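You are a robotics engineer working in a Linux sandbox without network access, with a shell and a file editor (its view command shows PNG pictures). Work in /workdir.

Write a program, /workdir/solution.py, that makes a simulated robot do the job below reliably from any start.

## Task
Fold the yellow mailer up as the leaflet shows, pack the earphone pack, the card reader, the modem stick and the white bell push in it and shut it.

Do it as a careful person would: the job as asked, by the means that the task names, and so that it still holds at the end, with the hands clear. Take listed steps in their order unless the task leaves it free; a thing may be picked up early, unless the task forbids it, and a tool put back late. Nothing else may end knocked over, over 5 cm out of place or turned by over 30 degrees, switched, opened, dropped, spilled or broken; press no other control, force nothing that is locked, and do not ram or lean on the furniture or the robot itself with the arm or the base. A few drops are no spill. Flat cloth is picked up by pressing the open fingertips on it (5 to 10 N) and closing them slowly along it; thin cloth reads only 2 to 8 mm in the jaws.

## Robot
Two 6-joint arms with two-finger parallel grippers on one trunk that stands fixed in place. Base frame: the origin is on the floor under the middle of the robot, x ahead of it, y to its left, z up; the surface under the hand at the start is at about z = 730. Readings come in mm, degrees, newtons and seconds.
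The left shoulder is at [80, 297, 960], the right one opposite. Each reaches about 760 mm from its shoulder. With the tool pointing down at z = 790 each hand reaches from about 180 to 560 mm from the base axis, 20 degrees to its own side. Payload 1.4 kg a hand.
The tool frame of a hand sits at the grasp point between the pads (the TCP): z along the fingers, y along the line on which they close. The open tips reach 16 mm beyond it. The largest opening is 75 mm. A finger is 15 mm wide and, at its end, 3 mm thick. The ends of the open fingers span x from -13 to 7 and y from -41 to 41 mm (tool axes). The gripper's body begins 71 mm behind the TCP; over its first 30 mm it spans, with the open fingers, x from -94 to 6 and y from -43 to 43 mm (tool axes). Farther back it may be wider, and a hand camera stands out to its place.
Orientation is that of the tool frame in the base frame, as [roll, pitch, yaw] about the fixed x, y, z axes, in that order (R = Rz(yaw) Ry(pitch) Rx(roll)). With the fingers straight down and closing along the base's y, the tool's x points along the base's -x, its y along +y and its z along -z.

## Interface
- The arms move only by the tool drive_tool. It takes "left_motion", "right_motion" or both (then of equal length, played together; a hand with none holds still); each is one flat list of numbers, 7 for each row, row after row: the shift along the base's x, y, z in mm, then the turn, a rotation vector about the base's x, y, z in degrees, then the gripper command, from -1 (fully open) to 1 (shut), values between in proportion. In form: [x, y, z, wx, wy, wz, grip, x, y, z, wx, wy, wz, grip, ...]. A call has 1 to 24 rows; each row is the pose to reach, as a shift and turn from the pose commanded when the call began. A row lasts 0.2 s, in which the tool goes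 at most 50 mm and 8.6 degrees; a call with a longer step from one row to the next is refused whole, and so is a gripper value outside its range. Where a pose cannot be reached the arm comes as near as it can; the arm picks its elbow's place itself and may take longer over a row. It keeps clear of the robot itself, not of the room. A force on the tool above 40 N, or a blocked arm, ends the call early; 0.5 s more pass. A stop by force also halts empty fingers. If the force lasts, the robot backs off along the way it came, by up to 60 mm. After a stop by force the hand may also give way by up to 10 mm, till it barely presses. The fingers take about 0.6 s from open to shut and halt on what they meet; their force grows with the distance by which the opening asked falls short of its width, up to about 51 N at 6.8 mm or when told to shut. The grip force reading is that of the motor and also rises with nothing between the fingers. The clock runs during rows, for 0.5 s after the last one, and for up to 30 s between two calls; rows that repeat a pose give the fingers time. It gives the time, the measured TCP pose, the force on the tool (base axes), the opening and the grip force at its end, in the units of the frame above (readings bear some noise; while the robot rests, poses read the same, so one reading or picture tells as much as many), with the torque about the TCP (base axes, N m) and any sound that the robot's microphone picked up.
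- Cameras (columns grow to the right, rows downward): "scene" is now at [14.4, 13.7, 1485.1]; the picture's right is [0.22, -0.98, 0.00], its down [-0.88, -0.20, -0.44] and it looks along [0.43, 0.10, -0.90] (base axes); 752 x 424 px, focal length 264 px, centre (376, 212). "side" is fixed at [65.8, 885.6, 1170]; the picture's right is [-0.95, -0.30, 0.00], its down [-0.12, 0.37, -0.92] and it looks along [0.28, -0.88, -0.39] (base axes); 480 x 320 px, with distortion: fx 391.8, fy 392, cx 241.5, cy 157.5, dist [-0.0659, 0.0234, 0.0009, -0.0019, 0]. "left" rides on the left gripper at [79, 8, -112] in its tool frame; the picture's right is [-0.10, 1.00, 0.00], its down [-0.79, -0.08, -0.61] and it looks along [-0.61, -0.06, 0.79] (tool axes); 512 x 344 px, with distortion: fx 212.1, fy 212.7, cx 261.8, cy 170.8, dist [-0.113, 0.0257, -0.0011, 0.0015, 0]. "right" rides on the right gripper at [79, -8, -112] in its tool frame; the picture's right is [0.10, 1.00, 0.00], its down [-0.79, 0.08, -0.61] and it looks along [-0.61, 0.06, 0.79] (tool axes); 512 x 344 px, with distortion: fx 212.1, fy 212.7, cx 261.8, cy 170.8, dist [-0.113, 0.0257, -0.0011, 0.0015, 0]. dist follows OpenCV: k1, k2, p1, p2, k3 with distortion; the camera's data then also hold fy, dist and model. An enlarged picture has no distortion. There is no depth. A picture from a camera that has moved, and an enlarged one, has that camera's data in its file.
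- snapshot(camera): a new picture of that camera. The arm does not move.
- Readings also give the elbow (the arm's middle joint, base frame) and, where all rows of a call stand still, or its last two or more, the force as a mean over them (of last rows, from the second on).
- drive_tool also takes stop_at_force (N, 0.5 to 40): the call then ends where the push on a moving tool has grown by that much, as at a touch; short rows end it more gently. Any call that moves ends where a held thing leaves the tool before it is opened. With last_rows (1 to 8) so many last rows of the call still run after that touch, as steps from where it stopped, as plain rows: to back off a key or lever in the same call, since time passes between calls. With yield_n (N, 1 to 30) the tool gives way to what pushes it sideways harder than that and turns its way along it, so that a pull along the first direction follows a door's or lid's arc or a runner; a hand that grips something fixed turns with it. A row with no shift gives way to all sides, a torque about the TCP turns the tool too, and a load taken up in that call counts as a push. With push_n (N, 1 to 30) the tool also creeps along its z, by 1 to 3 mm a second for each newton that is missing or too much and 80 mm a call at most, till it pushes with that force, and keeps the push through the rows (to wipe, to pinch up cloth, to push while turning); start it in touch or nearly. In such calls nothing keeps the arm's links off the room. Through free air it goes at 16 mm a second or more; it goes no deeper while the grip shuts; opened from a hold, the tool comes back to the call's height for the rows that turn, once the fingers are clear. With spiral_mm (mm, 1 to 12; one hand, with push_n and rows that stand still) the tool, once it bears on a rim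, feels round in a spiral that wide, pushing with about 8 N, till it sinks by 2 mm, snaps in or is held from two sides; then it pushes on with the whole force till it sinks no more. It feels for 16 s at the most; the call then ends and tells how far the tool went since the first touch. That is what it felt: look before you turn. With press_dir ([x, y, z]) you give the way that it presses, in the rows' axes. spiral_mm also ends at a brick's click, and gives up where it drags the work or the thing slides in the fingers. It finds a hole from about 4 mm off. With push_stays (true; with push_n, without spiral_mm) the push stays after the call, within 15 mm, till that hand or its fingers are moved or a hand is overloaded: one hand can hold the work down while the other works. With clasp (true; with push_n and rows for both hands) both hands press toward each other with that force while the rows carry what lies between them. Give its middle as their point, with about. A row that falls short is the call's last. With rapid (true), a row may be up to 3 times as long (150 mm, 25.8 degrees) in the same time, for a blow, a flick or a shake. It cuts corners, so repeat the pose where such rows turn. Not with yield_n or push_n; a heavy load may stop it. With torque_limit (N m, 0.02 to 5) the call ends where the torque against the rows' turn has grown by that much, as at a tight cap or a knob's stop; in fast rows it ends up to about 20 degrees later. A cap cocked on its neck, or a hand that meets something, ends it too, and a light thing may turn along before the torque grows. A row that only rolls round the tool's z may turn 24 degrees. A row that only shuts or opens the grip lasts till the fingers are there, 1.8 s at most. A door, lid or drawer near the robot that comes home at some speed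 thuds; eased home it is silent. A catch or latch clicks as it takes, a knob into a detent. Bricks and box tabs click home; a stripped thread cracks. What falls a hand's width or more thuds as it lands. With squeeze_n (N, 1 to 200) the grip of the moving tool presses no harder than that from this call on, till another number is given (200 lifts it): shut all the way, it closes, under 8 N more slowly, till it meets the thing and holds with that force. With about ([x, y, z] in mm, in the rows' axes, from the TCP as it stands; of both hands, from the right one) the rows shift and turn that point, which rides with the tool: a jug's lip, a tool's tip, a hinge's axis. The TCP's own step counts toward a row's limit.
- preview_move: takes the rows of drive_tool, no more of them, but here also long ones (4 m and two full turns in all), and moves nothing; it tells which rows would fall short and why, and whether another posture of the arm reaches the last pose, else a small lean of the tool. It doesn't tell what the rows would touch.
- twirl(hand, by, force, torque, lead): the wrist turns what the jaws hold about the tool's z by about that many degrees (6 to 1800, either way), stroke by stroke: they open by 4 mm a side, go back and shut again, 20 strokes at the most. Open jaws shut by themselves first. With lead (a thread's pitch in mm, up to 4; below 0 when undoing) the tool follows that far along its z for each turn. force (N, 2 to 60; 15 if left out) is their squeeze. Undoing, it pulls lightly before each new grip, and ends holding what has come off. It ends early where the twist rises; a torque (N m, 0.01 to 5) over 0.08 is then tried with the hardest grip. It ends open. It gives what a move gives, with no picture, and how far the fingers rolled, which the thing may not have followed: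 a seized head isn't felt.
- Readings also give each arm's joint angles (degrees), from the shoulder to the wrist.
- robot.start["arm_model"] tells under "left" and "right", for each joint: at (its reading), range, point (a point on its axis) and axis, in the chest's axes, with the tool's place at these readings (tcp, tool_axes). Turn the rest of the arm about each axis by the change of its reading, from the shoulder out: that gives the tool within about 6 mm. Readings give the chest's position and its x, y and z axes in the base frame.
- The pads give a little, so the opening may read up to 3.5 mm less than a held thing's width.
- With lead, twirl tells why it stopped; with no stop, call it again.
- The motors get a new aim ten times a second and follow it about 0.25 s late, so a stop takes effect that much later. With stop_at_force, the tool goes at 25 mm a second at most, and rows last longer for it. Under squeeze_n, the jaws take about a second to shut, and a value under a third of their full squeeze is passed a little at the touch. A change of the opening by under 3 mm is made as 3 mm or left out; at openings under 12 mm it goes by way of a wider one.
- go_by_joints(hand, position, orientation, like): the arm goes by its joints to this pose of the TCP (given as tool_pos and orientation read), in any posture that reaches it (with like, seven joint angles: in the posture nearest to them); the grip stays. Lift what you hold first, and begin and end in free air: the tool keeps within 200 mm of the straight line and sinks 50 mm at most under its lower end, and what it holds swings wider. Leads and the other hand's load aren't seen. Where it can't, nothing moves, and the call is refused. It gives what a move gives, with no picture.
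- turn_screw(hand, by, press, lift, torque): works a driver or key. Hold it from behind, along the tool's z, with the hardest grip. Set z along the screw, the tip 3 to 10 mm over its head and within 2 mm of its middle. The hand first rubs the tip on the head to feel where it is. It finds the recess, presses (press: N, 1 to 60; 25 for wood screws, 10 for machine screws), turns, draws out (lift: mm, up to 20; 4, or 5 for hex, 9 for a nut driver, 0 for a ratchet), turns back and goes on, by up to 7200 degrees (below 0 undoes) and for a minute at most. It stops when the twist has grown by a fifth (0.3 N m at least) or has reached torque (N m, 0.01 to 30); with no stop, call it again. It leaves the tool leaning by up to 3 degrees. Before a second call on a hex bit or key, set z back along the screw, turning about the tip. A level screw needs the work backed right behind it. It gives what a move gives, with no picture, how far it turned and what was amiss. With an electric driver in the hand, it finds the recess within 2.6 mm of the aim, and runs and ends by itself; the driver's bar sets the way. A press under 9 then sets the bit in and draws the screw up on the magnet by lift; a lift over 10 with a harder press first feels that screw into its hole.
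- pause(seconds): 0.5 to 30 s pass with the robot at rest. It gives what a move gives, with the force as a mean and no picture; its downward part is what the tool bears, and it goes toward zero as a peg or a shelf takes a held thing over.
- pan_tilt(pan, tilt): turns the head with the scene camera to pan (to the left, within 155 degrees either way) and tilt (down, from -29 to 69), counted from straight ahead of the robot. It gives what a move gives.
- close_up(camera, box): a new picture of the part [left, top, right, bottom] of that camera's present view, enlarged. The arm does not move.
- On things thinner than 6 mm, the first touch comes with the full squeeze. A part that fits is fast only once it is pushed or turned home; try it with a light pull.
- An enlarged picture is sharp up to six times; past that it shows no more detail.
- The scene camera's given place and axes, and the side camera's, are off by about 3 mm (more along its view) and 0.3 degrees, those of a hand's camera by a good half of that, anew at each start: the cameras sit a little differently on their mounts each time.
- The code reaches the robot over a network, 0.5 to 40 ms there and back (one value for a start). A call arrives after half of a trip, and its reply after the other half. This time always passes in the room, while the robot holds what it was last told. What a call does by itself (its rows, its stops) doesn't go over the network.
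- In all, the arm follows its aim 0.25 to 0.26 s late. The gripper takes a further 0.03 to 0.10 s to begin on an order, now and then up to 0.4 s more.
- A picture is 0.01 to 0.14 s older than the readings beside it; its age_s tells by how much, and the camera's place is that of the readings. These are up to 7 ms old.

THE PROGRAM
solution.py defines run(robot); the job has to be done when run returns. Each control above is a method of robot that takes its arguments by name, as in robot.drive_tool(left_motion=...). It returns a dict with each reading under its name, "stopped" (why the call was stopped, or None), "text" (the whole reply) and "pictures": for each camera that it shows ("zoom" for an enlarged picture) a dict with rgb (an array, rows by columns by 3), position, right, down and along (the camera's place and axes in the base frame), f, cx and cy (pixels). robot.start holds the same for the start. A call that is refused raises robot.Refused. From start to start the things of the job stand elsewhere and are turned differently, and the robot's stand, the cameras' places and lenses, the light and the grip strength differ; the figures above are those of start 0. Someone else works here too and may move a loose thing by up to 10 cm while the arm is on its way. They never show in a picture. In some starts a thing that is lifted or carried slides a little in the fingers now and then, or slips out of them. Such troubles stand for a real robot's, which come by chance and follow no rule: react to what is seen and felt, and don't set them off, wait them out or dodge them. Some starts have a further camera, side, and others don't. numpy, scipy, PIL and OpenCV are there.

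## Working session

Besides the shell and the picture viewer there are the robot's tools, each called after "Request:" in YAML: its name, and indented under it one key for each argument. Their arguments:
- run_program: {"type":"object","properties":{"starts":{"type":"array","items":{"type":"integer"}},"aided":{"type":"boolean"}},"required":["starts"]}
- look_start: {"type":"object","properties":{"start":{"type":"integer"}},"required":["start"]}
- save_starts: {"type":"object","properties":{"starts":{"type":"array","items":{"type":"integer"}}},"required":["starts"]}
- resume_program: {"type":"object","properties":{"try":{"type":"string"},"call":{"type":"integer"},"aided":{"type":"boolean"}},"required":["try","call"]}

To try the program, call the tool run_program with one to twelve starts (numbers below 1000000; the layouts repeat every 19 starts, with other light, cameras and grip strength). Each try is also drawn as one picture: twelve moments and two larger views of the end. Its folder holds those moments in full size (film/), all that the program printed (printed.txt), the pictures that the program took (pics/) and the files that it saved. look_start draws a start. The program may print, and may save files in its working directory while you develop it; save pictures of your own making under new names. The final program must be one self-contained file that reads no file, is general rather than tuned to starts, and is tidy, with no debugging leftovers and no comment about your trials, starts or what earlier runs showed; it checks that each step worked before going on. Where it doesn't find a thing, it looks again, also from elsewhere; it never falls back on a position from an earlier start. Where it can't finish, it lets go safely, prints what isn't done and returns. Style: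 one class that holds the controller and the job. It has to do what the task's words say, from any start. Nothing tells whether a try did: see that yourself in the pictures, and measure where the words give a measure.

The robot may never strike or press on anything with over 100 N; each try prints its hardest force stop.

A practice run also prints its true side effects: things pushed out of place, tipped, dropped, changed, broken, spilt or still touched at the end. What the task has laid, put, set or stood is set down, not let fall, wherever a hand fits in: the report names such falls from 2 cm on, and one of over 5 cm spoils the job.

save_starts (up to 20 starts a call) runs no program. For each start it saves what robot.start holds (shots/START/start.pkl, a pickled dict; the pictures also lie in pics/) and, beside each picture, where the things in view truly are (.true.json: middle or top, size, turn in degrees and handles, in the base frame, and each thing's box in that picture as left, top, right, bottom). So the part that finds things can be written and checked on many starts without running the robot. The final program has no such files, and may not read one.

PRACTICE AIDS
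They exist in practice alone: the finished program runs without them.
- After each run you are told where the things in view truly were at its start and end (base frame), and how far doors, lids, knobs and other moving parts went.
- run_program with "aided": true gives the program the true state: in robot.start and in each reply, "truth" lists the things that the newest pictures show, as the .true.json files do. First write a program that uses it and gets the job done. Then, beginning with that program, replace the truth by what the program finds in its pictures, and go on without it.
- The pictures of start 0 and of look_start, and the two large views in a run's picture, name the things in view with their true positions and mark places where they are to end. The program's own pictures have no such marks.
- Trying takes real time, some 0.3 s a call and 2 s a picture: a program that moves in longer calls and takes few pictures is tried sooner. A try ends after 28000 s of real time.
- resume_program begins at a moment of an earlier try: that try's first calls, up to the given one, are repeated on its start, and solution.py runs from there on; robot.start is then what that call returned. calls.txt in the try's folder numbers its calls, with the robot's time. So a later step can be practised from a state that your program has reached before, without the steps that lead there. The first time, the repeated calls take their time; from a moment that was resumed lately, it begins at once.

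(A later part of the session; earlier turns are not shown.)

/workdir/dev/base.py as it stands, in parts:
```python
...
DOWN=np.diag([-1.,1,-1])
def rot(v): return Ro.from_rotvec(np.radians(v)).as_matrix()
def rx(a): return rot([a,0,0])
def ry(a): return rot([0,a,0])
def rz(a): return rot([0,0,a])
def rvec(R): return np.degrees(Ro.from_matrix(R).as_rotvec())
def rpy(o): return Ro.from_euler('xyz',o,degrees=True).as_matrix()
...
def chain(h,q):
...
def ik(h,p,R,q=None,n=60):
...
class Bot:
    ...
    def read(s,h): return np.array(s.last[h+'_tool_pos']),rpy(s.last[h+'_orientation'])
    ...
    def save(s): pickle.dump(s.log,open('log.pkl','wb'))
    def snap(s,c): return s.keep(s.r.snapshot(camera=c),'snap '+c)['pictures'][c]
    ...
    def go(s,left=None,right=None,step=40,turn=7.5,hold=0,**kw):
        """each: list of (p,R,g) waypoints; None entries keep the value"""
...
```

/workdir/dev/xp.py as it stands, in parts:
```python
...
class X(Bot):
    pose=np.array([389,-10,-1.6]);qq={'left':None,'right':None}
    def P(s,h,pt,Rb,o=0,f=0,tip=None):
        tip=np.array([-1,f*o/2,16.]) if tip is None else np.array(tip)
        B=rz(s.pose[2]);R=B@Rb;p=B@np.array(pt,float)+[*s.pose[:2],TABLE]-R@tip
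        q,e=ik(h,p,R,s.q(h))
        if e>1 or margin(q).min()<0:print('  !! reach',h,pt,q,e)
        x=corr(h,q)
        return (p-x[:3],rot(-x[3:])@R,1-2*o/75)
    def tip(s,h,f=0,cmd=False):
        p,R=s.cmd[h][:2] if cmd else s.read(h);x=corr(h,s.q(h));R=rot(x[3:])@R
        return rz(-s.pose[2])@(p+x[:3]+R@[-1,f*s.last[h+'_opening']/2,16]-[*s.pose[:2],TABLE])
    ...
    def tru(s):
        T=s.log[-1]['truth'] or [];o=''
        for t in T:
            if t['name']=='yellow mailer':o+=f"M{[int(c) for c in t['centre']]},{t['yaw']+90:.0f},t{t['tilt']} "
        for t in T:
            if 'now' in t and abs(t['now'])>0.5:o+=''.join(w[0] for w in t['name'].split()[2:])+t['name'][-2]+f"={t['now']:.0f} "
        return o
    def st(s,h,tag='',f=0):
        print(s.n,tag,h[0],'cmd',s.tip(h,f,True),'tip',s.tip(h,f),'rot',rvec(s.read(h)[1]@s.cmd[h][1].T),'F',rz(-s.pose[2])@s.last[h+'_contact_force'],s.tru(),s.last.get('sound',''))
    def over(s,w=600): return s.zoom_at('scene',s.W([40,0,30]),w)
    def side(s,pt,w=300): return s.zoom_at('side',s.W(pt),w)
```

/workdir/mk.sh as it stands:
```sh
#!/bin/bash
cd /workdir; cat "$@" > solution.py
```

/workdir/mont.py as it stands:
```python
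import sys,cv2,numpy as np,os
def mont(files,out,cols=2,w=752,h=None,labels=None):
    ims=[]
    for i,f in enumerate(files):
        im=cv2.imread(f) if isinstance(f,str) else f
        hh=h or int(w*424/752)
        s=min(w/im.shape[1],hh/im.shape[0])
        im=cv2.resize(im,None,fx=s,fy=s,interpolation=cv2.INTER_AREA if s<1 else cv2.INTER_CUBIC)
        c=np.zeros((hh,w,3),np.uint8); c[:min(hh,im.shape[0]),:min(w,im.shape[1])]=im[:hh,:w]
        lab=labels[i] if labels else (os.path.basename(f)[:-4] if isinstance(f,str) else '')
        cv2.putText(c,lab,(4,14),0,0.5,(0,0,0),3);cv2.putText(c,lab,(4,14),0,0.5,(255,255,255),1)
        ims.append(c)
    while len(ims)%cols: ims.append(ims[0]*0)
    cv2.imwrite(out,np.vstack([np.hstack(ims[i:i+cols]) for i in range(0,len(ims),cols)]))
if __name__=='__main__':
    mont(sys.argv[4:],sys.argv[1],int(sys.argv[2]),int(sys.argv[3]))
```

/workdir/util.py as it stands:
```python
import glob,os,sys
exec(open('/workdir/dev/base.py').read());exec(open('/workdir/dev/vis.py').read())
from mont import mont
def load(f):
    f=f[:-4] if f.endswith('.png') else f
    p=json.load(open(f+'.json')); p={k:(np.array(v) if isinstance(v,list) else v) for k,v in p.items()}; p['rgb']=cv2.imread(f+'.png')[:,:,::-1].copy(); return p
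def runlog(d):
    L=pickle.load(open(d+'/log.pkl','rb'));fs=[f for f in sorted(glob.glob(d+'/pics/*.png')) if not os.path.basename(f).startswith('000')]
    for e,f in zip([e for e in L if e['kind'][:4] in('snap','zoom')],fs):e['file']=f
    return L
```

Request:
run_program:
  starts: [6]
  aided: true

```text
start 6: the program ran to its end; ended at 23 s after 35 calls; force stops 0; side effects: spares box is still touched; picture: runs/004_start6/film.png
truly, at the start (base frame, mm): yellow mailer middle [389.0, -10.0, 731.0], turned -91.0 degrees; earphone pack middle [549.0, -370.0, 738.0], turned 3.0 degrees; yellow mailer inside top [393.0, -11.0, 733.0], turned -91.0 degrees; card reader middle [543.0, -234.0, 738.0], turned -74.0 degrees; modem stick middle [475.0, 277.0, 738.0], turned 90.0 degrees; white bell push middle [624.0, 239.0, 739.0], turned 139.0 degrees; yellow mailer right wall top middle [384.0, -175.0, 731.0], turned to 0.0 degrees (shut 90.0, open 0.0); yellow mailer right inner wall middle [384.0, -210.0, 731.0], turned to 0.0 degrees (shut 90.0, open 0.0); yellow mailer right outer wall middle [385.0, -140.0, 731.0], turned to 0.0 degrees (shut 90.0, open 0.0); yellow mailer right front ear middle [294.0, -130.0, 731.0], turned to -0.0 degrees (shut 90.0, open 0.0); yellow mailer right back ear middle [477.0, -135.0, 731.0], turned to 0.0 degrees (shut 90.0, open 0.0); yellow mailer front wall middle [296.0, -8.0, 731.0], turned to 0.0 degrees (shut 90.0, open 0.0); yellow mailer back wall middle [482.0, -13.0, 731.0], turned to -0.0 degrees (shut 90.0, open 0.0); yellow mailer right lid wing middle [571.0, -126.0, 731.0], turned to 0.0 degrees (shut 90.0, open 0.0); yellow mailer lid middle [573.0, -15.0, 731.0], turned to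 -0.0 degrees (shut 90.0, open 0.0); yellow mailer left front ear middle [300.0, 114.0, 731.0], turned to -0.0 degrees (shut 90.0, open 0.0)
truly, at the end (base frame, mm): yellow mailer middle [391.0, -11.0, 731.0], turned -90.0 degrees; earphone pack middle [549.0, -370.0, 738.0], turned 3.0 degrees; yellow mailer inside top [395.0, -12.0, 733.0], turned -90.0 degrees; card reader middle [543.0, -234.0, 738.0], turned -74.0 degrees; modem stick middle [475.0, 277.0, 738.0], turned 90.0 degrees; white bell push middle [624.0, 239.0, 739.0], turned 139.0 degrees; yellow mailer left outer wall middle [392.0, 119.0, 732.0], turned to 0.0 degrees (shut 90.0, open 0.0); yellow mailer front wall middle [298.0, -11.0, 732.0], turned to 0.0 degrees (shut 90.0, open 0.0); yellow mailer left back ear middle [483.0, 110.0, 732.0], turned to 0.0 degrees (shut 90.0, open 0.0); yellow mailer back wall middle [484.0, -12.0, 731.0], turned to 0.0 degrees (shut 90.0, open 0.0); yellow mailer right front ear middle [298.0, -133.0, 732.0], turned to 0.0 degrees (shut 90.0, open 0.0); yellow mailer left wall top middle [392.0, 153.0, 732.0], turned to -0.0 degrees (shut 90.0, open 0.0); yellow mailer left front ear middle [300.0, 112.0, 732.0], turned to 0.0 degrees (shut 90.0, open 0.0); yellow mailer left inner wall middle [392.0, 188.0, 732.0], turned to -0.0 degrees (shut 90.0, open 0.0); yellow mailer right outer wall middle [390.0, -141.0, 732.0], turned to 0.0 degrees (shut 90.0, open 0.0); yellow mailer left lid wing middle [577.0, 98.0, 732.0], turned to 0.0 degrees (shut 90.0, open 0.0)
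truly, parts that move: yellow mailer right wall top turns from 90 (shut) to 0 (open) degrees: 0 at the start, 0 to 0 on the way, 0 at the end; yellow mailer right inner wall turns from 90 (shut) to 0 (open) degrees: 0 at the start, 0 to 0 on the way, 0 at the end; yellow mailer right outer wall turns from 90 (shut) to 0 (open) degrees: 0 at the start, 0 to 0 on the way, 0 at the end; yellow mailer right front ear turns from 90 (shut) to 0 (open) degrees: -0 at the start, -0 to -0 on the way, 0 at the end; yellow mailer right back ear turns from 90 (shut) to 0 (open) degrees: 0 at the start, 0 to 0 on the way, 0 at the end; yellow mailer front wall turns from 90 (shut) to 0 (open) degrees: 0 at the start, 0 to 0 on the way, 0 at the end; yellow mailer back wall turns from 90 (shut) to 0 (open) degrees: -0 at the start, -0 to -0 on the way, 0 at the end; yellow mailer right lid wing turns from 90 (shut) to 0 (open) degrees: 0 at the start, 0 to 0 on the way, 0 at the end
 [0.5 1.1 4.9] M[389, -10, 731],-1,t0  
8  l cmd [ 10.   59.7 -10.3] tip [15.  60.5  6.6] rot [-0.2 -0.8  0.6] F [-0.6  1.6  6.7] M[389, -10, 731],-1,t0  
9  l cmd [ 10.   59.6 -15.3] tip [15.  60.5  6.3] rot [-0.2 -0.8  0.6] F [-2.3  2.5  8.8] M[389, -10, 731],-1,t0  
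10  r cmd [-134.5  -49.9   10. ] tip [-132.1  -45.6   13.8] rot [ 1.  -0.3 -0.4] F [ 0.6 -1.5  3.9] M[389, -10, 731],-1,t0  
11  r cmd [-134.5  -49.9    3. ] tip [-132.1  -45.8    6.1] rot [ 0.9 -0.2 -0.4] F [ 0.9 -0.4  1.8] M[389, -10, 731],-1,t0  
12  r cmd [-134.5  -49.9   -0. ] tip [-132.4  -46.9    3.3] rot [ 0.8 -0.2 -0.4] F [ 0.2 -1.1  2.8] M[389, -10, 731],-1,t0  
13  r cmd [-134.5  -49.9   -3. ] tip [-132.   -46.6    0.3] rot [ 0.8 -0.2 -0.4] F [-0.1 -0.6  3.4] M[389, -10, 731],-1,t0  
15  r cmd [-127.4  -49.9   -2. ] tip [-128.9  -49.4    0.1] rot [ 0.5 -0.1 -0. ] F [-2.   0.6  2.7] M[389, -10, 731],-1,t0  
16  r cmd [-123.4  -50.    -2. ] tip [-126.1  -50.8   -0.5] rot [ 0.2 -0.  -0.1] F [-3.  -2.6  2.2] M[389, -10, 731],-1,t0  
17  r cmd [-119.5  -49.9   -1.9] tip [-124.   -51.9   -0.5] rot [ 0.1  0.2 -0.1] F [-3.5 -2.7  1.7] M[389, -10, 731],-1,t0  
18  r cmd [-115.4  -50.    -1.9] tip [-123.6  -52.3   -0.9] rot [-0.1  0.8  0. ] F [-4.1 -3.3  2. ] M[389, -11, 731],-1,t0  
19  r cmd [-111.4  -50.    -1.9] tip [-122.1  -52.6   -1. ] rot [-0.2  1.4  0.1] F [-5.3 -2.8  2.5] M[390, -11, 731],-1,t0  
22  r cmd [-110.8  -50.1    2.1] tip [-120.8  -53.5   -0.5] rot [-0.3  1.4  0. ] F [-3.5 -2.7  1.1] M[390, -11, 731],-1,t0  
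23  r cmd [-110.2  -50.1    6.1] tip [-120.6  -54.7    0.4] rot [-0.6  1.6  0.1] F [-1.9  1.1 -1.8] M[391, -11, 731],0,t0  
24  r cmd [-109.3  -50.2   10.1] tip [-119.9  -56.7    1.7] rot [-1.1  1.8  0.1] F [-2.1 -0.4 -3.5] M[391, -11, 731],0,t0  
25  r cmd [-108.3  -50.2   15. ] tip [-114.3  -52.4    8.1] rot [-0.1  1.1 -0.1] F [ 0.3  0.2 -2.8] M[391, -11, 731],0,t0  
26  r cmd [-107.3  -50.2   20. ] tip [-113.8  -52.3   12.9] rot [-0.2  1.1  0. ] F [-1.6 -0.  -2.5] M[391, -11, 731],0,t0  
29  r cmd [-104.1  -50.2   25.1] tip [-110.3  -53.2   18.6] rot [-0.2  1.   0. ] F [-1.3  0.6 -3.7] M[391, -11, 731],0,t0  
30  r cmd [-96.2 -50.1  35.4] tip [-101.7  -52.4   29.6] rot [-0.2  0.9  0. ] F [-0.9  0.6 -3.1] M[391, -11, 731],0,t0  
31  r cmd [-85.8 -50.1  43.4] tip [-89.6 -53.5  37. ] rot [-0.4  0.6 -0.1] F [-0.9  1.  -4. ] M[391, -11, 731],0,t0  
34  r cmd [-139.4  -50.1   50. ] tip [-138.1  -50.2   47.4] rot [0.  0.1 0.1] F [ 3.3  4.6 -2.1] M[391, -11, 731],0,t0
```

```bash
cd /workdir; head -7 runs/004_start6/printed.txt; cat > pv.py <<'E'
import sys,glob,os
from mont import mont
d=sorted(glob.glob('/workdir/runs/*'))[-1] if sys.argv[1]=='-' else glob.glob('/workdir/runs/'+sys.argv[1]+'*')[0]
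fs=[f for f in sorted(glob.glob(d+'/pics/*.png')) if not os.path.basename(f).startswith('000')]
if len(sys.argv)>4: fs=eval('fs['+sys.argv[4]+']') if ':' in sys.argv[4] else [fs[int(i)] for i in sys.argv[4].split(',')]
w=int(sys.argv[3]);mont(fs,'/workdir/v/a.png',int(sys.argv[2]),w,int(w*.64));print(d,len(fs))
E
python3 pv.py - 3 460 1:7
```

```text
3  l cmd [10.1 59.9  9.8] tip [15.7 60.7 17.6] rot [-0.2 -0.8  0.6] F [-0.2 -0.3  2.3] M[389, -10, 731],-1,t0  
4  l cmd [10.1 59.9  2.8] tip [14.9 61.  10.7] rot [-0.1 -0.7  0.5] F [-0.9 -0.   3.1] M[389, -10, 731],-1,t0  
5  l cmd [10.1 59.8 -0.2] tip [15.2 60.6  7.3] rot [-0.2 -0.8  0.6] F [-0.8  1.7  2.1] M[389, -10, 731],-1,t0  
6  l cmd [10.1 59.8 -3.2] tip [15.2 60.6  7.2] rot [-0.2 -0.8  0.6] F [1.4 0.  2.2] M[389, -10, 731],-1,t0  
7  l cmd [10.  59.8 -6.2] tip [15.2 60.6  7. ] rot [-0.2 -0.8  0.6] F [0.5 1.1 4.9] M[389, -10, 731],-1,t0  
8  l cmd [ 10.   59.7 -10.3] tip [15.  60.5  6.6] rot [-0.2 -0.8  0.6] F [-0.6  1.6  6.7] M[389, -10, 731],-1,t0  
9  l cmd [ 10.   59.6 -15.3] tip [15.  60.5  6.3] rot [-0.2 -0.8  0.6] F [-2.3  2.5  8.8] M[389, -10, 731],-1,t0  
/workdir/runs/004_start6 6
```

View /workdir/v/a.png

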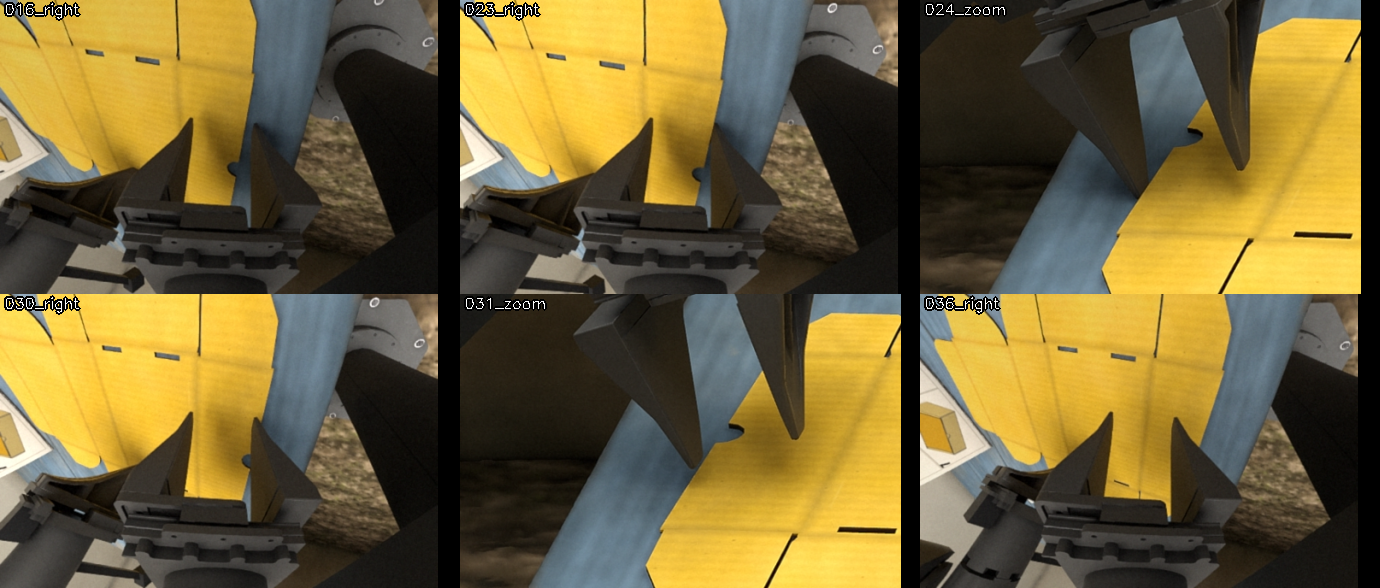

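```bash
cd /workdir; cat >> dev/xp.py <<'E'
OUT=open('out.txt','w') if __name__!='__main__' else None
def print(*a):
    import builtins;builtins.print(*a,file=OUT,flush=True)
E
cat > o.sh <<'E'
#!/bin/bash
d=$(ls -d /workdir/runs/* | tail -1); cat $d/out.txt
E
chmod +x o.sh
cat > dev/e2.py <<'E'
def run(robot):
    b=X(robot);L,R='left','right'
    RL=rx(-20)@rz(-60)@DOWN
    b.go(b.P(L,[0,30,60],RL),b.P(R,[-135,-60,60],ry(-20)@rz(90)@DOWN,50,1))
    b.over()
    b.go(left=b.P(L,[0,30,5],RL));b.go(left=b.P(L,[0,30,-45],RL),step=15);b.st(L)
    for tilt,o in((5,75),(20,50),(35,50),(50,50),(62,75)):
        RR=ry(-tilt)@rz(90)@DOWN
        print('tilt',tilt)
        b.go(right=b.P(R,[-142,-60,30],RR,o,1))
        b.go(right=b.P(R,[-137,-60,-8],RR,o,1),step=15);b.st(R,f=1)
        b.go(right=b.P(R,[-115,-60,-8],RR,o,1),step=8);b.st(R,f=1)
        b.go(right=b.P(R,[-95,-60,-8],RR,o,1),step=8);b.st(R,f=1)
        b.side([-122,-60,5],100)
        for z in(4,12,20,30):
            b.go(right=b.P(R,[-95,-60,z],RR,o,1),step=5);b.st(R,f=1)
        b.side([-122,-60,5],100)
    b.save()
E
./mk.sh dev/base.py dev/vis.py dev/xp.py dev/e2.py
```

```text
(no output)
```

Request:
run_program:
  starts: [6]
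  aided: true

```text
start 6: the program ran to its end; ended at 43 s after 54 calls; force stops 0; side effects: spares box is still touched; picture: runs/005_start6/film.png
truly, at the start (base frame, mm): yellow mailer middle [389.0, -10.0, 731.0], turned -91.0 degrees; earphone pack middle [549.0, -370.0, 738.0], turned 3.0 degrees; yellow mailer inside top [393.0, -11.0, 733.0], turned -91.0 degrees; card reader middle [543.0, -234.0, 738.0], turned -74.0 degrees; modem stick middle [475.0, 277.0, 738.0], turned 90.0 degrees; white bell push middle [624.0, 239.0, 739.0], turned 139.0 degrees; yellow mailer right wall top middle [384.0, -175.0, 731.0], turned to 0.0 degrees (shut 90.0, open 0.0); yellow mailer right inner wall middle [384.0, -210.0, 731.0], turned to 0.0 degrees (shut 90.0, open 0.0); yellow mailer right outer wall middle [385.0, -140.0, 731.0], turned to 0.0 degrees (shut 90.0, open 0.0); yellow mailer right front ear middle [294.0, -130.0, 731.0], turned to -0.0 degrees (shut 90.0, open 0.0); yellow mailer right back ear middle [477.0, -135.0, 731.0], turned to 0.0 degrees (shut 90.0, open 0.0); yellow mailer front wall middle [296.0, -8.0, 731.0], turned to 0.0 degrees (shut 90.0, open 0.0); yellow mailer back wall middle [482.0, -13.0, 731.0], turned to -0.0 degrees (shut 90.0, open 0.0); yellow mailer right lid wing middle [571.0, -126.0, 731.0], turned to 0.0 degrees (shut 90.0, open 0.0); yellow mailer lid middle [573.0, -15.0, 731.0], turned to -0.0 degrees (shut 90.0, open 0.0); yellow mailer left front ear middle [300.0, 114.0, 731.0], turned to -0.0 degrees (shut 90.0, open 0.0)
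truly, at the end (base frame, mm): yellow mailer middle [402.0, -17.0, 731.0], turned -86.0 degrees; earphone pack middle [549.0, -370.0, 738.0], turned 3.0 degrees; yellow mailer inside top [406.0, -17.0, 733.0], turned -86.0 degrees; card reader middle [543.0, -234.0, 738.0], turned -74.0 degrees; modem stick middle [475.0, 277.0, 738.0], turned 90.0 degrees; white bell push middle [624.0, 239.0, 739.0], turned 139.0 degrees; yellow mailer front wall middle [310.0, -24.0, 732.0], turned to 0.0 degrees (shut 90.0, open 0.0); yellow mailer right front ear middle [319.0, -146.0, 732.0], turned to 0.0 degrees (shut 90.0, open 0.0); yellow mailer back wall middle [495.0, -11.0, 732.0], turned to 0.0 degrees (shut 90.0, open 0.0); yellow mailer left outer wall middle [393.0, 112.0, 732.0], turned to 0.0 degrees (shut 90.0, open 0.0); yellow mailer left back ear middle [485.0, 111.0, 732.0], turned to 0.0 degrees (shut 90.0, open 0.0); yellow mailer left wall top middle [390.0, 147.0, 732.0], turned to -0.0 degrees (shut 90.0, open 0.0); yellow mailer left front ear middle [302.0, 98.0, 732.0], turned to 0.0 degrees (shut 90.0, open 0.0); yellow mailer right outer wall middle [411.0, -147.0, 732.0], turned to 0.0 degrees (shut 90.0, open 0.0); yellow mailer left inner wall middle [388.0, 181.0, 732.0], turned to -0.0 degrees (shut 90.0, open 0.0); yellow mailer right wall top middle [414.0, -182.0, 732.0], turned to -0.0 degrees (shut 90.0, open 0.0)
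truly, parts that move: yellow mailer right wall top turns from 90 (shut) to 0 (open) degrees: 0 at the start, 0 to 0 on the way, -0 at the end; yellow mailer right inner wall turns from 90 (shut) to 0 (open) degrees: 0 at the start, 0 to 0 on the way, -0 at the end; yellow mailer right outer wall turns from 90 (shut) to 0 (open) degrees: 0 at the start, 0 to 0 on the way, 0 at the end; yellow mailer right front ear turns from 90 (shut) to 0 (open) degrees: -0 at the start, -0 to -0 on the way, 0 at the end; yellow mailer right back ear turns from 90 (shut) to 0 (open) degrees: 0 at the start, 0 to 0 on the way, 0 at the end; yellow mailer front wall turns from 90 (shut) to 0 (open) degrees: 0 at the start, 0 to 0.5 on the way, 0 at the end; yellow mailer back wall turns from 90 (shut) to 0 (open) degrees: -0 at the start, -0 to -0 on the way, 0 at the end; yellow mailer right lid wing turns from 90 (shut) to 0 (open) degrees: 0 at the start, 0 to 0 on the way, 0 at the end
```

```bash
cd /workdir; ./o.sh | sed 's/rot \[[^]]*\]//'; python3 pv.py - 4 350 1:
```

```text
4  l cmd [  0.   29.2 -45.4] tip [ 5.5 29.6  5.2]  F [-8.   7.  23.1] M[389, -10, 731],-1,t0  
tilt 5
6  r cmd [-136.9  -59.9   -8.1] tip [-139.   -60.3   -2.2]  F [-5.  -3.4  8. ] M[389, -10, 731],-1,t0  
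7  r cmd [-114.7  -59.9   -8. ] tip [-129.9  -61.1   -2.3]  F [-8.6 -4.8  6.4] M[389, -10, 731],-1,t0  
8 STOP None ['row 1 (row 1: the arm would meet the other arm; short by 7.0 mm and 0.0 degrees)']
8  r cmd [-130.   -61.    -2.2] tip [-130.   -61.    -2.2]  F [-5.3 -2.4  5. ] M[389, -10, 731],-1,t0  
10 STOP None ['row 1 (row 1: the arm would meet the other arm; short by 4.0 mm and 0.0 degrees)']
10  r cmd [-130.   -61.    -2.2] tip [-130.   -61.    -2.2]  F [-5.6 -2.9  4.3] M[389, -11, 731],-1,t0  
11 STOP None ['row 1 (row 1: the arm would meet the other arm; short by 5.0 mm and 0.0 degrees)']
11  r cmd [-130.   -61.    -2.2] tip [-130.   -61.    -2.2]  F [-5.9 -2.9  4.9] M[389, -11, 731],-1,t0  
12 STOP None ['row 1 (row 1: the arm would meet the other arm; short by 5.0 mm and 0.0 degrees)']
12  r cmd [-130.   -61.    -2.2] tip [-130.   -61.    -2.2]  F [-5.3 -2.9  4.2] M[389, -11, 731],-1,t0  
13 STOP None ['row 1 (row 1: the arm would meet the other arm; short by 5.0 mm and 0.0 degrees)']
13  r cmd [-130.   -61.    -2.2] tip [-130.   -61.    -2.2]  F [-5.2 -2.3  4.9] M[389, -11, 731],-1,t0  
tilt 20
16  r cmd [-137.3  -59.7   -8.4] tip [-123.   -55.1   -1.4]  F [-4.  -1.8 13. ] M[390, -11, 731],-1,t0  
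17  r cmd [-115.2  -59.9   -8.2] tip [-121.4  -56.3   -1.8]  F [-10.8  -1.4  15.8] M[390, -11, 731],-1,t0  
18  r cmd [-95.1 -60.   -8.1] tip [-119.8  -57.2   -2.1]  F [-15.6  -0.2  16.9] M[390, -11, 731],-1,t0  
20  r cmd [-95.  -60.3   3.7] tip [-119.6  -57.    -1.4]  F [-11.7   1.7  10.2] M[390, -11, 731],-1,t0  
21  r cmd [-95.1 -60.3  11.9] tip [-105.9  -65.6    1.5]  F [-5.4 -0.7  1.7] M[400, -16, 731],3,t0  
22  r cmd [-95.  -60.2  19.7] tip [-92.2 -65.2   6.3]  F [-1.3  0.7 -3. ] M[400, -16, 731],3,t0  
23  r cmd [-95.1 -60.2  29.5] tip [-86.2 -61.2  16.9]  F [-0.5  2.6 -3.4] M[400, -16, 731],3,t0  
tilt 35
26 STOP None ["row 2 (row 2: the arm would meet the robot's body; short by 3.0 mm and 0.0 degrees)"]
26  r cmd [-124.6  -55.6    5.5] tip [-124.6  -55.6    5.5]  F [ 1.1 -2.1  4. ] M[400, -16, 731],3,t0  
27  r cmd [-115.2  -59.7   -8. ] tip [-121.9  -63.3   -0.9]  F [-8.5 -4.5  9.7] M[400, -16, 731],3,t0  
28  r cmd [-95.  -59.9  -7.8] tip [-120.1  -64.2   -1.3]  F [-16.6  -2.6  19. ] M[400, -16, 731],3,t0  
30  r cmd [-95.1 -60.1   4.1] tip [-105.4  -67.2    0.7]  F [-3.5 -2.7  4. ] M[402, -17, 731],4,t0  
31  r cmd [-95.1 -60.3  11.9] tip [-105.3  -67.3    1.1]  F [-2.2 -0.1 -1.8] M[402, -17, 731],4,t0  
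32  r cmd [-94.9 -60.3  19.8] tip [-101.   -65.     9.5]  F [-1.6 -0.6 -3.8] M[402, -17, 731],4,t0  
33  r cmd [-95.  -60.2  29.9] tip [-100.   -65.5   19.9]  F [-1.9 -2.  -4.9] M[402, -17, 731],4,t0  
tilt 50
35 STOP None ["row 2 (row 2: the arm would meet the robot's body; short by 23.0 mm and 6.0 degrees)"]
36 STOP None ["row 1 (row 1: the arm would meet the robot's body; short by 12.0 mm and 2.0 degrees)"]
36  r cmd [-123.2  -62.    25.3] tip [-123.2  -62.    25.3]  F [-0.2  2.3 -1.8] M[402, -17, 731],4,t0  
37 STOP None ["row 1 (row 1: the arm would meet the robot's body; short by 7.0 mm and 2.0 degrees)"]
37  r cmd [-123.2  -62.    25.3] tip [-123.2  -62.    25.3]  F [1.  2.1 0. ] M[402, -17, 731],4,t0  
38 STOP None ["row 1 (row 1: the arm would meet the robot's body; short by 8.0 mm and 1.0 degrees)"]
38  r cmd [-123.2  -62.    25.3] tip [-123.2  -62.    25.3]  F [ 0.1  1.6 -0.9] M[402, -17, 731],4,t0  
40 STOP None ["row 1 (row 1: the arm would meet the robot's body; short by 4.0 mm and 1.0 degrees)"]
40  r cmd [-123.2  -62.    25.3] tip [-123.2  -62.    25.3]  F [ 1.   1.7 -0.2] M[402, -17, 731],4,t0  
41 STOP None ["row 2 (row 2: the arm would meet the robot's body; short by 6.0 mm and 2.0 degrees)"]
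41  r cmd [-120.6  -59.5   25.8] tip [-120.6  -59.5   25.8]  F [0.5 1.4 0.6] M[402, -17, 731],4,t0  
42 STOP None ["row 4 (row 4: the arm would meet the robot's body; short by 7.0 mm and 2.0 degrees)"]
42  r cmd [-109.   -57.5   24.1] tip [-109.   -57.5   24.1]  F [-1.7  0.7  1.3] M[402, -17, 731],4,t0  
43  r cmd [-95.1 -59.9  29.9] tip [-93.5 -59.8  29.5]  F [-1.5  2.  -0.4] M[402, -17, 731],4,t0  
tilt 62
45 STOP None ["row 1 (row 1: the arm would meet the robot's body; short by 19.0 mm and 4.0 degrees)"]
46 STOP None ["row 1 (row 1: the arm would meet the robot's body; short by 12.0 mm and 3.0 degrees)"]
46  r cmd [-102.9  -64.    21.2] tip [-102.9  -64.    21.2]  F [ 1.  -1.2  3.4] M[402, -17, 731],4,t0  
47 STOP None ["row 1 (row 1: the arm would meet the robot's body; short by 7.0 mm and 2.0 degrees)"]
47  r cmd [-102.9  -64.    21.2] tip [-102.9  -64.    21.2]  F [-0.   0.1  2.6] M[402, -17, 731],4,t0  
48 STOP None ["row 1 (row 1: the arm would meet the robot's body; short by 7.0 mm and 3.0 degrees)"]
48  r cmd [-102.9  -64.    21.2] tip [-102.9  -64.    21.2]  F [-1.5 -0.7  2.4] M[402, -17, 731],4,t0  
50 STOP None ["row 1 (row 1: the arm would meet the robot's body; short by 5.0 mm and 4.0 degrees)"]
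50  r cmd [-102.9  -64.    21.2] tip [-102.9  -64.    21.2]  F [ 1.9 -0.2  2. ] M[402, -17, 731],4,t0  
51 STOP None ["row 1 (row 1: the arm would meet the robot's body; short by 4.0 mm and 5.0 degrees)"]
51  r cmd [-102.9  -64.    21.2] tip [-102.9  -64.    21.2]  F [ 0.6 -0.6  2. ] M[402, -17, 731],4,t0  
52 STOP None ["row 1 (row 1: the arm would meet the robot's body; short by 2.0 mm and 5.0 degrees)"]
52  r cmd [-102.7  -63.    21.2] tip [-102.7  -63.    21.2]  F [ 0.9 -0.2  1.8] M[402, -17, 731],4,t0  
53 STOP None ["row 1 (row 1: the arm would meet the robot's body; short by 4.0 mm and 3.0 degrees)"]
53  r cmd [-102.7  -63.    21.2] tip [-102.7  -63.    21.2]  F [0.9 0.1 1. ] M[402, -17, 731],4,t0  
/workdir/runs/005_start6 10
```

View /workdir/v/a.png

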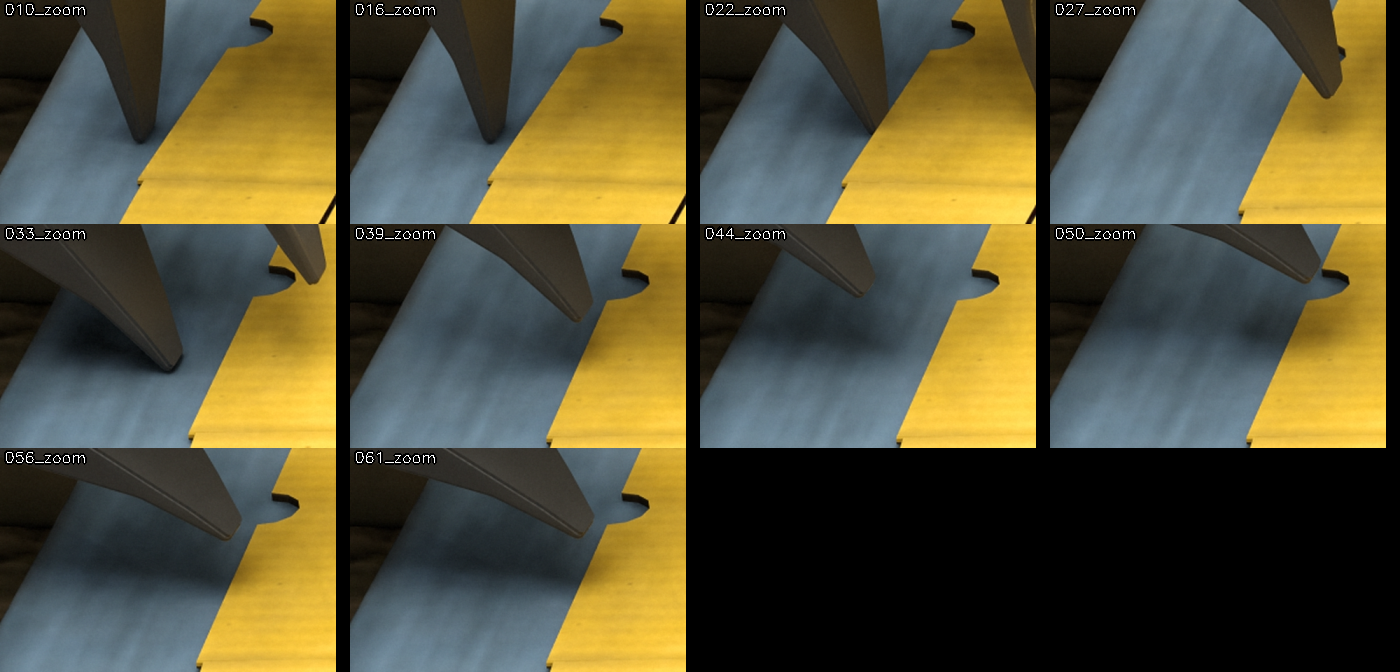

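```bash
cd /workdir; cat > stiff.py <<'E'
from util import *
np.set_printoptions(precision=2)
for runs in(['003_start6'],['004_start6']):
  DQ=[];TAU=[]
  for r in runs:
    L=pickle.load(open(f'runs/{r}/log.pkl','rb'))
    for e in L:
        if e['kind']!='go':continue
        for h in('left','right'):
            l=e['last'];q=np.delete(l[h+'_joint angles'],2);q=ik(h,np.array(l[h+'_tool_pos']),rpy(l[h+'_orientation']),q)[0]
            qc=ik(h,*e['cmd'][h][:2],q)[0];p,R,pts,axs=chain(h,q)
            tau=np.cross(axs,p-pts)@l[h+'_contact_force']/1000+axs@l[h+'_moment']
            DQ.append(np.radians(qc-q));TAU.append(-tau)
  DQ=np.array(DQ);TAU=np.array(TAU)
  for j in range(6):
    A=np.c_[DQ[:,j],np.ones(len(DQ))];c=np.linalg.lstsq(A,TAU[:,j],rcond=None)[0]
    print(runs,j+1,'k,b',c,'res',np.std(TAU[:,j]-A@c).round(3),'dq deg pct',np.percentile(np.degrees(DQ[:,j]),[0,10,50,90,100]))
E
python3 stiff.py
```

```text
['003_start6'] 1 k,b [27.82  0.  ] res 0.467 dq deg pct [-0.53 -0.48  0.08  0.27  0.51]
['003_start6'] 2 k,b [-29.79  -0.4 ] res 0.621 dq deg pct [-1.57 -1.01 -0.63  0.72  1.85]
['003_start6'] 3 k,b [69.62 -0.01] res 1.579 dq deg pct [-2.84 -0.87 -0.02  0.65  3.68]
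['003_start6'] 4 k,b [-16.85   0.06] res 1.422 dq deg pct [-2.18 -0.52  0.13  0.73  1.73]
['003_start6'] 5 k,b [-0.04  0.03] res 0.144 dq deg pct [-0.77 -0.49 -0.25  0.39  0.69]
['003_start6'] 6 k,b [8.09 0.  ] res 0.169 dq deg pct [-0.83 -0.74 -0.11  0.47  0.78]
['004_start6'] 1 k,b [45.09  0.01] res 0.247 dq deg pct [-0.81 -0.41  0.3   0.35  0.35]
['004_start6'] 2 k,b [65.78 -0.24] res 0.431 dq deg pct [-0.96 -0.53  0.88  2.93  2.93]
['004_start6'] 3 k,b [78.83  0.17] res 0.454 dq deg pct [-0.96 -0.89  0.26  0.36  0.44]
['004_start6'] 4 k,b [17.28 -0.2 ] res 0.372 dq deg pct [-2.4  -2.38 -0.45  0.46  0.71]
['004_start6'] 5 k,b [10.58  0.05] res 0.206 dq deg pct [-0.34 -0.33 -0.13  0.74  0.91]
['004_start6'] 6 k,b [12.11 -0.01] res 0.075 dq deg pct [-0.91 -0.58 -0.21 -0.15  0.36]
```

```bash
cd /workdir; cat > stiff.py <<'E'
from util import *
np.set_printoptions(precision=2)
L=pickle.load(open(f'runs/005_start6/log.pkl','rb'))
for n,h in((4,'left'),(20,'left'),(6,'right'),(7,'right'),(16,'right'),(17,'right'),(18,'right'),(20,'right'),(28,'right')):
    e=L[n-1];l=e['last'];q=np.delete(l[h+'_joint angles'],2);q=ik(h,np.array(l[h+'_tool_pos']),rpy(l[h+'_orientation']),q)[0]
    qc=ik(h,*e['cmd'][h][:2],q)[0];p,R,pts,axs=chain(h,q)
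    tau=np.cross(axs,p-pts)@l[h+'_contact_force']/1000+axs@l[h+'_moment']
    print(n,h,'dq',qc-q,'tau',-tau,'M',l[h+'_moment'],'k',(-tau/np.radians(qc-q)).round())
E
python3 stiff.py
```

```text
4 left dq [ 0.4   6.72  0.68 -6.77 -0.19 -0.39] tau [ 0.19  7.46  1.   -2.36  0.39 -0.2 ] M [0.08, -0.21, -0.08] k [  27.   64.   84.   20. -116.   29.]
20 left dq [ 0.54  6.64  0.76 -6.55  0.09 -0.45] tau [ 0.87  7.21  0.88 -2.36  0.16 -0.18] M [0.08, -0.17, -0.05] k [92. 62. 67. 21. 98. 23.]
6 right dq [-0.37  1.43 -0.61 -0.58 -0.28 -0.51] tau [-0.35  1.07 -1.35 -1.61  0.18 -0.31] M [-0.03, 0.2, -0.13] k [ 55.  43. 127. 161. -37.  36.]
7 right dq [-0.6   1.24 -0.75 -2.13  2.2  -1.01] tau [-0.86 -0.06 -2.99 -2.41  0.52 -0.49] M [-0.02, 0.14, -0.13] k [ 83.  -3. 228.  65.  14.  28.]
16 right dq [ 0.73  0.66  0.57  1.04 -1.82  1.57] tau [-0.52  2.93  0.45 -0.76 -0.2  -0.04] M [0.01, 0.47, -0.08] k [-41. 253.  45. -42.   6.  -1.]
17 right dq [-1.    1.27  0.25 -1.8   0.65  0.29] tau [-2.2   3.11 -0.46 -1.57  0.43 -0.33] M [-0.13, 0.36, -0.16] k [ 126.  140. -106.   50.   38.  -65.]
18 right dq [-2.04  1.57  0.33 -4.91  3.21 -1.42] tau [-3.53  3.01 -1.16 -2.2   1.33 -0.67] M [-0.14, 0.53, -0.25] k [  99.  110. -200.   26.   24.   27.]
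20 right dq [-1.7  -0.47  0.29 -2.86  3.92 -1.28] tau [-3.03  1.86 -0.58 -1.29  1.35 -0.55] M [-0.07, 0.41, -0.19] k [ 102. -229. -115.   26.   20.   25.]
28 right dq [-3.22  2.39 -0.37 -6.42  1.1  -1.18] tau [-3.43  3.44 -1.08 -1.67  0.41 -0.24] M [0.09, 0.55, -0.02] k [ 61.  83. 167.  15.  22.  12.]
```

```bash
cd /workdir; python3 - <<'E'
s=open('dev/xp.py').read()
s=s.replace("def P(s,h,pt,Rb,o=0,f=0,tip=None):","def P(s,h,pt,Rb,o=0,f=0,tip=None,F=None):")
s=s.replace("        return (p-x[:3],rot(-x[3:])@R,1-2*o/75)\n","""        p,R=p-x[:3],rot(-x[3:])@R
        if F is not None:
            q=ik(h,p,R,q)[0];_,_,pts,axs=chain(h,q)
            p,R=chain(h,q+np.degrees(np.cross(axs,p+R@tip-pts)@(B@F)/1000/[80,75,80,20,20,20]))[:2]
        return (p,R,1-2*o/75)
""")
s=s.replace("""print(s.n,tag,h[0],'cmd',s.tip(h,f,True),'tip',s.tip(h,f),'rot',rvec(s.read(h)[1]@s.cmd[h][1].T),'F',rz(-s.pose[2])@s.last[h+'_contact_force'],s.tru(),s.last.get('sound',''))""",
"""print(s.n,tag,h[0],s.tip(h,f),'F',(rz(-s.pose[2])@s.last[h+'_contact_force']).round().astype(int),s.tru(),s.last.get('sound',''))""")
s=s.replace("    def over(s","""    def relocate(s):
        for t in s.log[-1]['truth']:
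            if t['name']=='yellow mailer':s.pose=np.array([*t['centre'][:2],t['yaw']+89.5])
    def over(s""")
open('dev/xp.py','w').write(s)
E
cat > dev/e2.py <<'E'
def run(robot):
    b=X(robot);L,R='left','right'
    RL=rz(-90)@DOWN
    b.go(b.P(L,[0,75,60],RL,75),b.P(R,[0,-245,60],DOWN,75,-1))
    b.over()
    b.go(left=b.P(L,[0,75,3],RL,75));b.go(left=b.P(L,[0,75,3],RL,75,F=[0,0,-24]),step=15);b.st(L)
    for tilt,N in((0,8),(12,8),(25,8),(40,8),(55,8),(68,8)):
        RR=rx(tilt)@DOWN;o=75
        print('tilt',tilt);b.relocate()
        b.go(right=b.P(R,[0,-242,30],RR,o,-1))
        b.go(right=b.P(R,[0,-240,0],RR,o,-1,F=[0,0,-2]),step=15)
        b.go(right=b.P(R,[0,-229,0],RR,o,-1,F=[0,N,-2]),step=8);b.st(R,f=-1)
        b.snap(R)
        for z in(5,10,20):
            b.go(right=b.P(R,[0,-229,z],RR,o,-1,F=[0,N,1]),step=10);b.st(R,f=-1)
        b.snap(R)
        b.go(right=b.P(R,[0,-245,30],RR,o,-1));b.st(R,f=-1)
    b.save()
E
./mk.sh dev/base.py dev/vis.py dev/xp.py dev/e2.py
```

```text
(no output)
```

Request:
run_program:
  starts: [6]
  aided: true

```text
start 6: the program ran to its end; ended at 46 s after 58 calls; force stops 0; side effects: spares box is still touched; picture: runs/006_start6/film.png
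truly, at the start (base frame, mm): yellow mailer middle [389.0, -10.0, 731.0], turned -91.0 degrees; earphone pack middle [549.0, -370.0, 738.0], turned 3.0 degrees; yellow mailer inside top [393.0, -11.0, 733.0], turned -91.0 degrees; card reader middle [543.0, -234.0, 738.0], turned -74.0 degrees; modem stick middle [475.0, 277.0, 738.0], turned 90.0 degrees; white bell push middle [624.0, 239.0, 739.0], turned 139.0 degrees; yellow mailer right wall top middle [384.0, -175.0, 731.0], turned to 0.0 degrees (shut 90.0, open 0.0); yellow mailer right inner wall middle [384.0, -210.0, 731.0], turned to 0.0 degrees (shut 90.0, open 0.0); yellow mailer right outer wall middle [385.0, -140.0, 731.0], turned to 0.0 degrees (shut 90.0, open 0.0); yellow mailer right front ear middle [294.0, -130.0, 731.0], turned to -0.0 degrees (shut 90.0, open 0.0); yellow mailer right back ear middle [477.0, -135.0, 731.0], turned to 0.0 degrees (shut 90.0, open 0.0); yellow mailer front wall middle [296.0, -8.0, 731.0], turned to 0.0 degrees (shut 90.0, open 0.0); yellow mailer back wall middle [482.0, -13.0, 731.0], turned to -0.0 degrees (shut 90.0, open 0.0); yellow mailer right lid wing middle [571.0, -126.0, 731.0], turned to 0.0 degrees (shut 90.0, open 0.0); yellow mailer lid middle [573.0, -15.0, 731.0], turned to -0.0 degrees (shut 90.0, open 0.0); yellow mailer left front ear middle [300.0, 114.0, 731.0], turned to -0.0 degrees (shut 90.0, open 0.0)
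truly, at the end (base frame, mm): yellow mailer middle [388.0, -10.0, 731.0], turned -91.0 degrees; earphone pack middle [549.0, -370.0, 738.0], turned 3.0 degrees; yellow mailer inside top [392.0, -10.0, 733.0], turned -91.0 degrees; card reader middle [543.0, -234.0, 738.0], turned -74.0 degrees; modem stick middle [475.0, 277.0, 738.0], turned 90.0 degrees; white bell push middle [624.0, 239.0, 739.0], turned 139.0 degrees; yellow mailer left outer wall middle [392.0, 120.0, 732.0], turned to 0.0 degrees (shut 90.0, open 0.0); yellow mailer right inner wall middle [383.0, -209.0, 732.0], turned to 0.0 degrees (shut 90.0, open 0.0); yellow mailer left wall top middle [393.0, 155.0, 732.0], turned to -0.0 degrees (shut 90.0, open 0.0); yellow mailer right wall top middle [384.0, -175.0, 732.0], turned to -0.1 degrees (shut 90.0, open 0.0); yellow mailer left back ear middle [483.0, 110.0, 732.0], turned to 0.0 degrees (shut 90.0, open 0.0); yellow mailer left front ear middle [300.0, 115.0, 732.0], turned to 0.0 degrees (shut 90.0, open 0.0); yellow mailer back wall middle [482.0, -12.0, 732.0], turned to -0.0 degrees (shut 90.0, open 0.0); yellow mailer front wall middle [296.0, -7.0, 732.0], turned to 0.0 degrees (shut 90.0, open 0.0); yellow mailer left inner wall middle [393.0, 189.0, 732.0], turned to -0.0 degrees (shut 90.0, open 0.0); yellow mailer right outer wall middle [385.0, -140.0, 732.0], turned to 0.1 degrees (shut 90.0, open 0.0)
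truly, parts that move: yellow mailer right wall top turns from 90 (shut) to 0 (open) degrees: 0 at the start, -0.1 to 4 on the way, -0.1 at the end; yellow mailer right inner wall turns from 90 (shut) to 0 (open) degrees: 0 at the start, 0 to 3.5 on the way, 0 at the end; yellow mailer right outer wall turns from 90 (shut) to 0 (open) degrees: 0 at the start, 0 to 8 on the way, 0.1 at the end; yellow mailer right front ear turns from 90 (shut) to 0 (open) degrees: -0 at the start, -0 to -0 on the way, 0 at the end; yellow mailer right back ear turns from 90 (shut) to 0 (open) degrees: 0 at the start, 0 to 0 on the way, -0 at the end; yellow mailer front wall turns from 90 (shut) to 0 (open) degrees: 0 at the start, 0 to 0 on the way, 0 at the end; yellow mailer back wall turns from 90 (shut) to 0 (open) degrees: -0 at the start, -0 to -0 on the way, -0 at the end; yellow mailer right lid wing turns from 90 (shut) to 0 (open) degrees: 0 at the start, 0 to 0 on the way, 0 at the end
```

```bash
cd /workdir; ./o.sh; python3 pv.py - 4 350 1:
```

```text
4  l [-0.3 77.   4. ] F [-2  0 23] M[389, -10, 731],-1,t0  
tilt 0
7  r [   0.8 -226.5    0.9] F [-1 -7  1] M[389, -10, 731],-1,t0  
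9  r [   0.9 -226.6    3.5] F [-1 -6 -2] M[389, -10, 731],-1,t0 rowl=1  
10  r [   1.  -226.6    6. ] F [ 0 -6 -3] M[389, -10, 731],-1,t0 riwl=1 rwto=1 rowl=1  
11  r [   2.1 -211.1   16.3] F [ 0 -2 -2] M[389, -10, 731],-1,t0 rwto=1 riwl=1  
13  r [   1.1 -242.3   26.2] F [ 5  3 -2] M[389, -10, 731],-1,t0 riwl=1 rwto=1  
tilt 12
16  r [   0.5 -226.8    0.3] F [-3 -6  2] M[389, -10, 731],-1,t0 riwl=1 rwto=1  
18  r [   0.9 -226.9    2.8] F [ 0 -5 -2] M[389, -10, 731],-1,t0 riwl=1 rwto=1 rowl=1  
19  r [   1.  -227.1    5.9] F [ 1 -5 -4] M[389, -10, 731],-1,t0 riwl=1 rwto=1 rowl=2  
20  r [   0.8 -226.    16.1] F [-1 -5 -3] M[389, -10, 731],-1,t0 riwl=3 rwto=3 rowl=5  
22  r [  -0.4 -244.2   25.9] F [ 5  0 -3] M[389, -10, 731],-1,t0 riwl=1 rwto=1  
tilt 25
25  r [   1.3 -227.7    1.4] F [ 0 -7  1] M[389, -10, 731],-1,t0  
27  r [   1.1 -227.8    2. ] F [ 1 -6 -3] M[389, -10, 731],-1,t0  
28  r [  -2.4 -212.3    8.7] F [ 3  0 -4] M[389, -10, 731],-1,t0  
29  r [  -3.9 -210.8   18.1] F [ 1  0 -2] M[389, -10, 731],-1,t0  
31  r [  -5.6 -242.9   23.6] F [ 1  1 -3] M[388, -10, 731],-1,t0  
tilt 40
34  r [  -0.2 -228.9    0.7] F [-1 -5  4] M[388, -10, 731],-1,t0  
36  r [  -0.6 -228.7    1.5] F [ 2 -7 -4] M[388, -10, 731],-1,t0  
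37  r [  -0.7 -228.7    6.6] F [ 4 -6 -5] M[388, -10, 731],-1,t0 riwl=1 rwto=1 rowl=1  
38  r [  -4.  -213.2   20.3] F [ 4 -1 -2] M[388, -10, 731],-1,t0 riwl=1 rwto=1  
40  r [  -6.4 -241.2   23.9] F [ 0  3 -1] M[388, -10, 731],-1,t0 riwl=1 rwto=1  
tilt 55
43  r [  -2.2 -218.8    0.8] F [ 1 -1  0] M[388, -10, 731],-1,t0 riwl=1 rwto=2 rowl=3  
45  r [  -2.1 -218.2    2.3] F [ 4 -3 -5] M[388, -10, 731],-1,t0 riwl=1 rwto=2 rowl=4  
46  r [  -2.4 -217.8    6.6] F [ 2 -3 -3] M[388, -10, 731],-1,t0 riwl=2 rwto=2 rowl=5  
47  r [  -4.4 -216.9   17.7] F [ 1 -1 -3] M[388, -10, 731],-1,t0 riwl=4 rwto=4 rowl=8  
49  r [  -5.  -242.4   25. ] F [ 4 -1 -5] M[388, -10, 731],-1,t0 riwl=1 rwto=1  
tilt 68
52  r [  -2.9 -229.7    0.1] F [-1 -6  3] M[388, -10, 731],-1,t0 riwl=1 rwto=1  
54  r [  -2.  -229.5    2. ] F [  3 -11  -3] M[388, -10, 731],-1,t0 riwl=1 rwto=1  
55  r [  -5.  -217.1   10.6] F [ 2 -2 -3] M[388, -10, 731],-1,t0  
56  r [  -5.4 -216.    21.3] F [ 1  1 -1] M[388, -10, 731],-1,t0  
58  r [  -3.2 -242.2   27.1] F [ 1  1 -2] M[388, -10, 731],-1,t0  
/workdir/runs/006_start6 12
```

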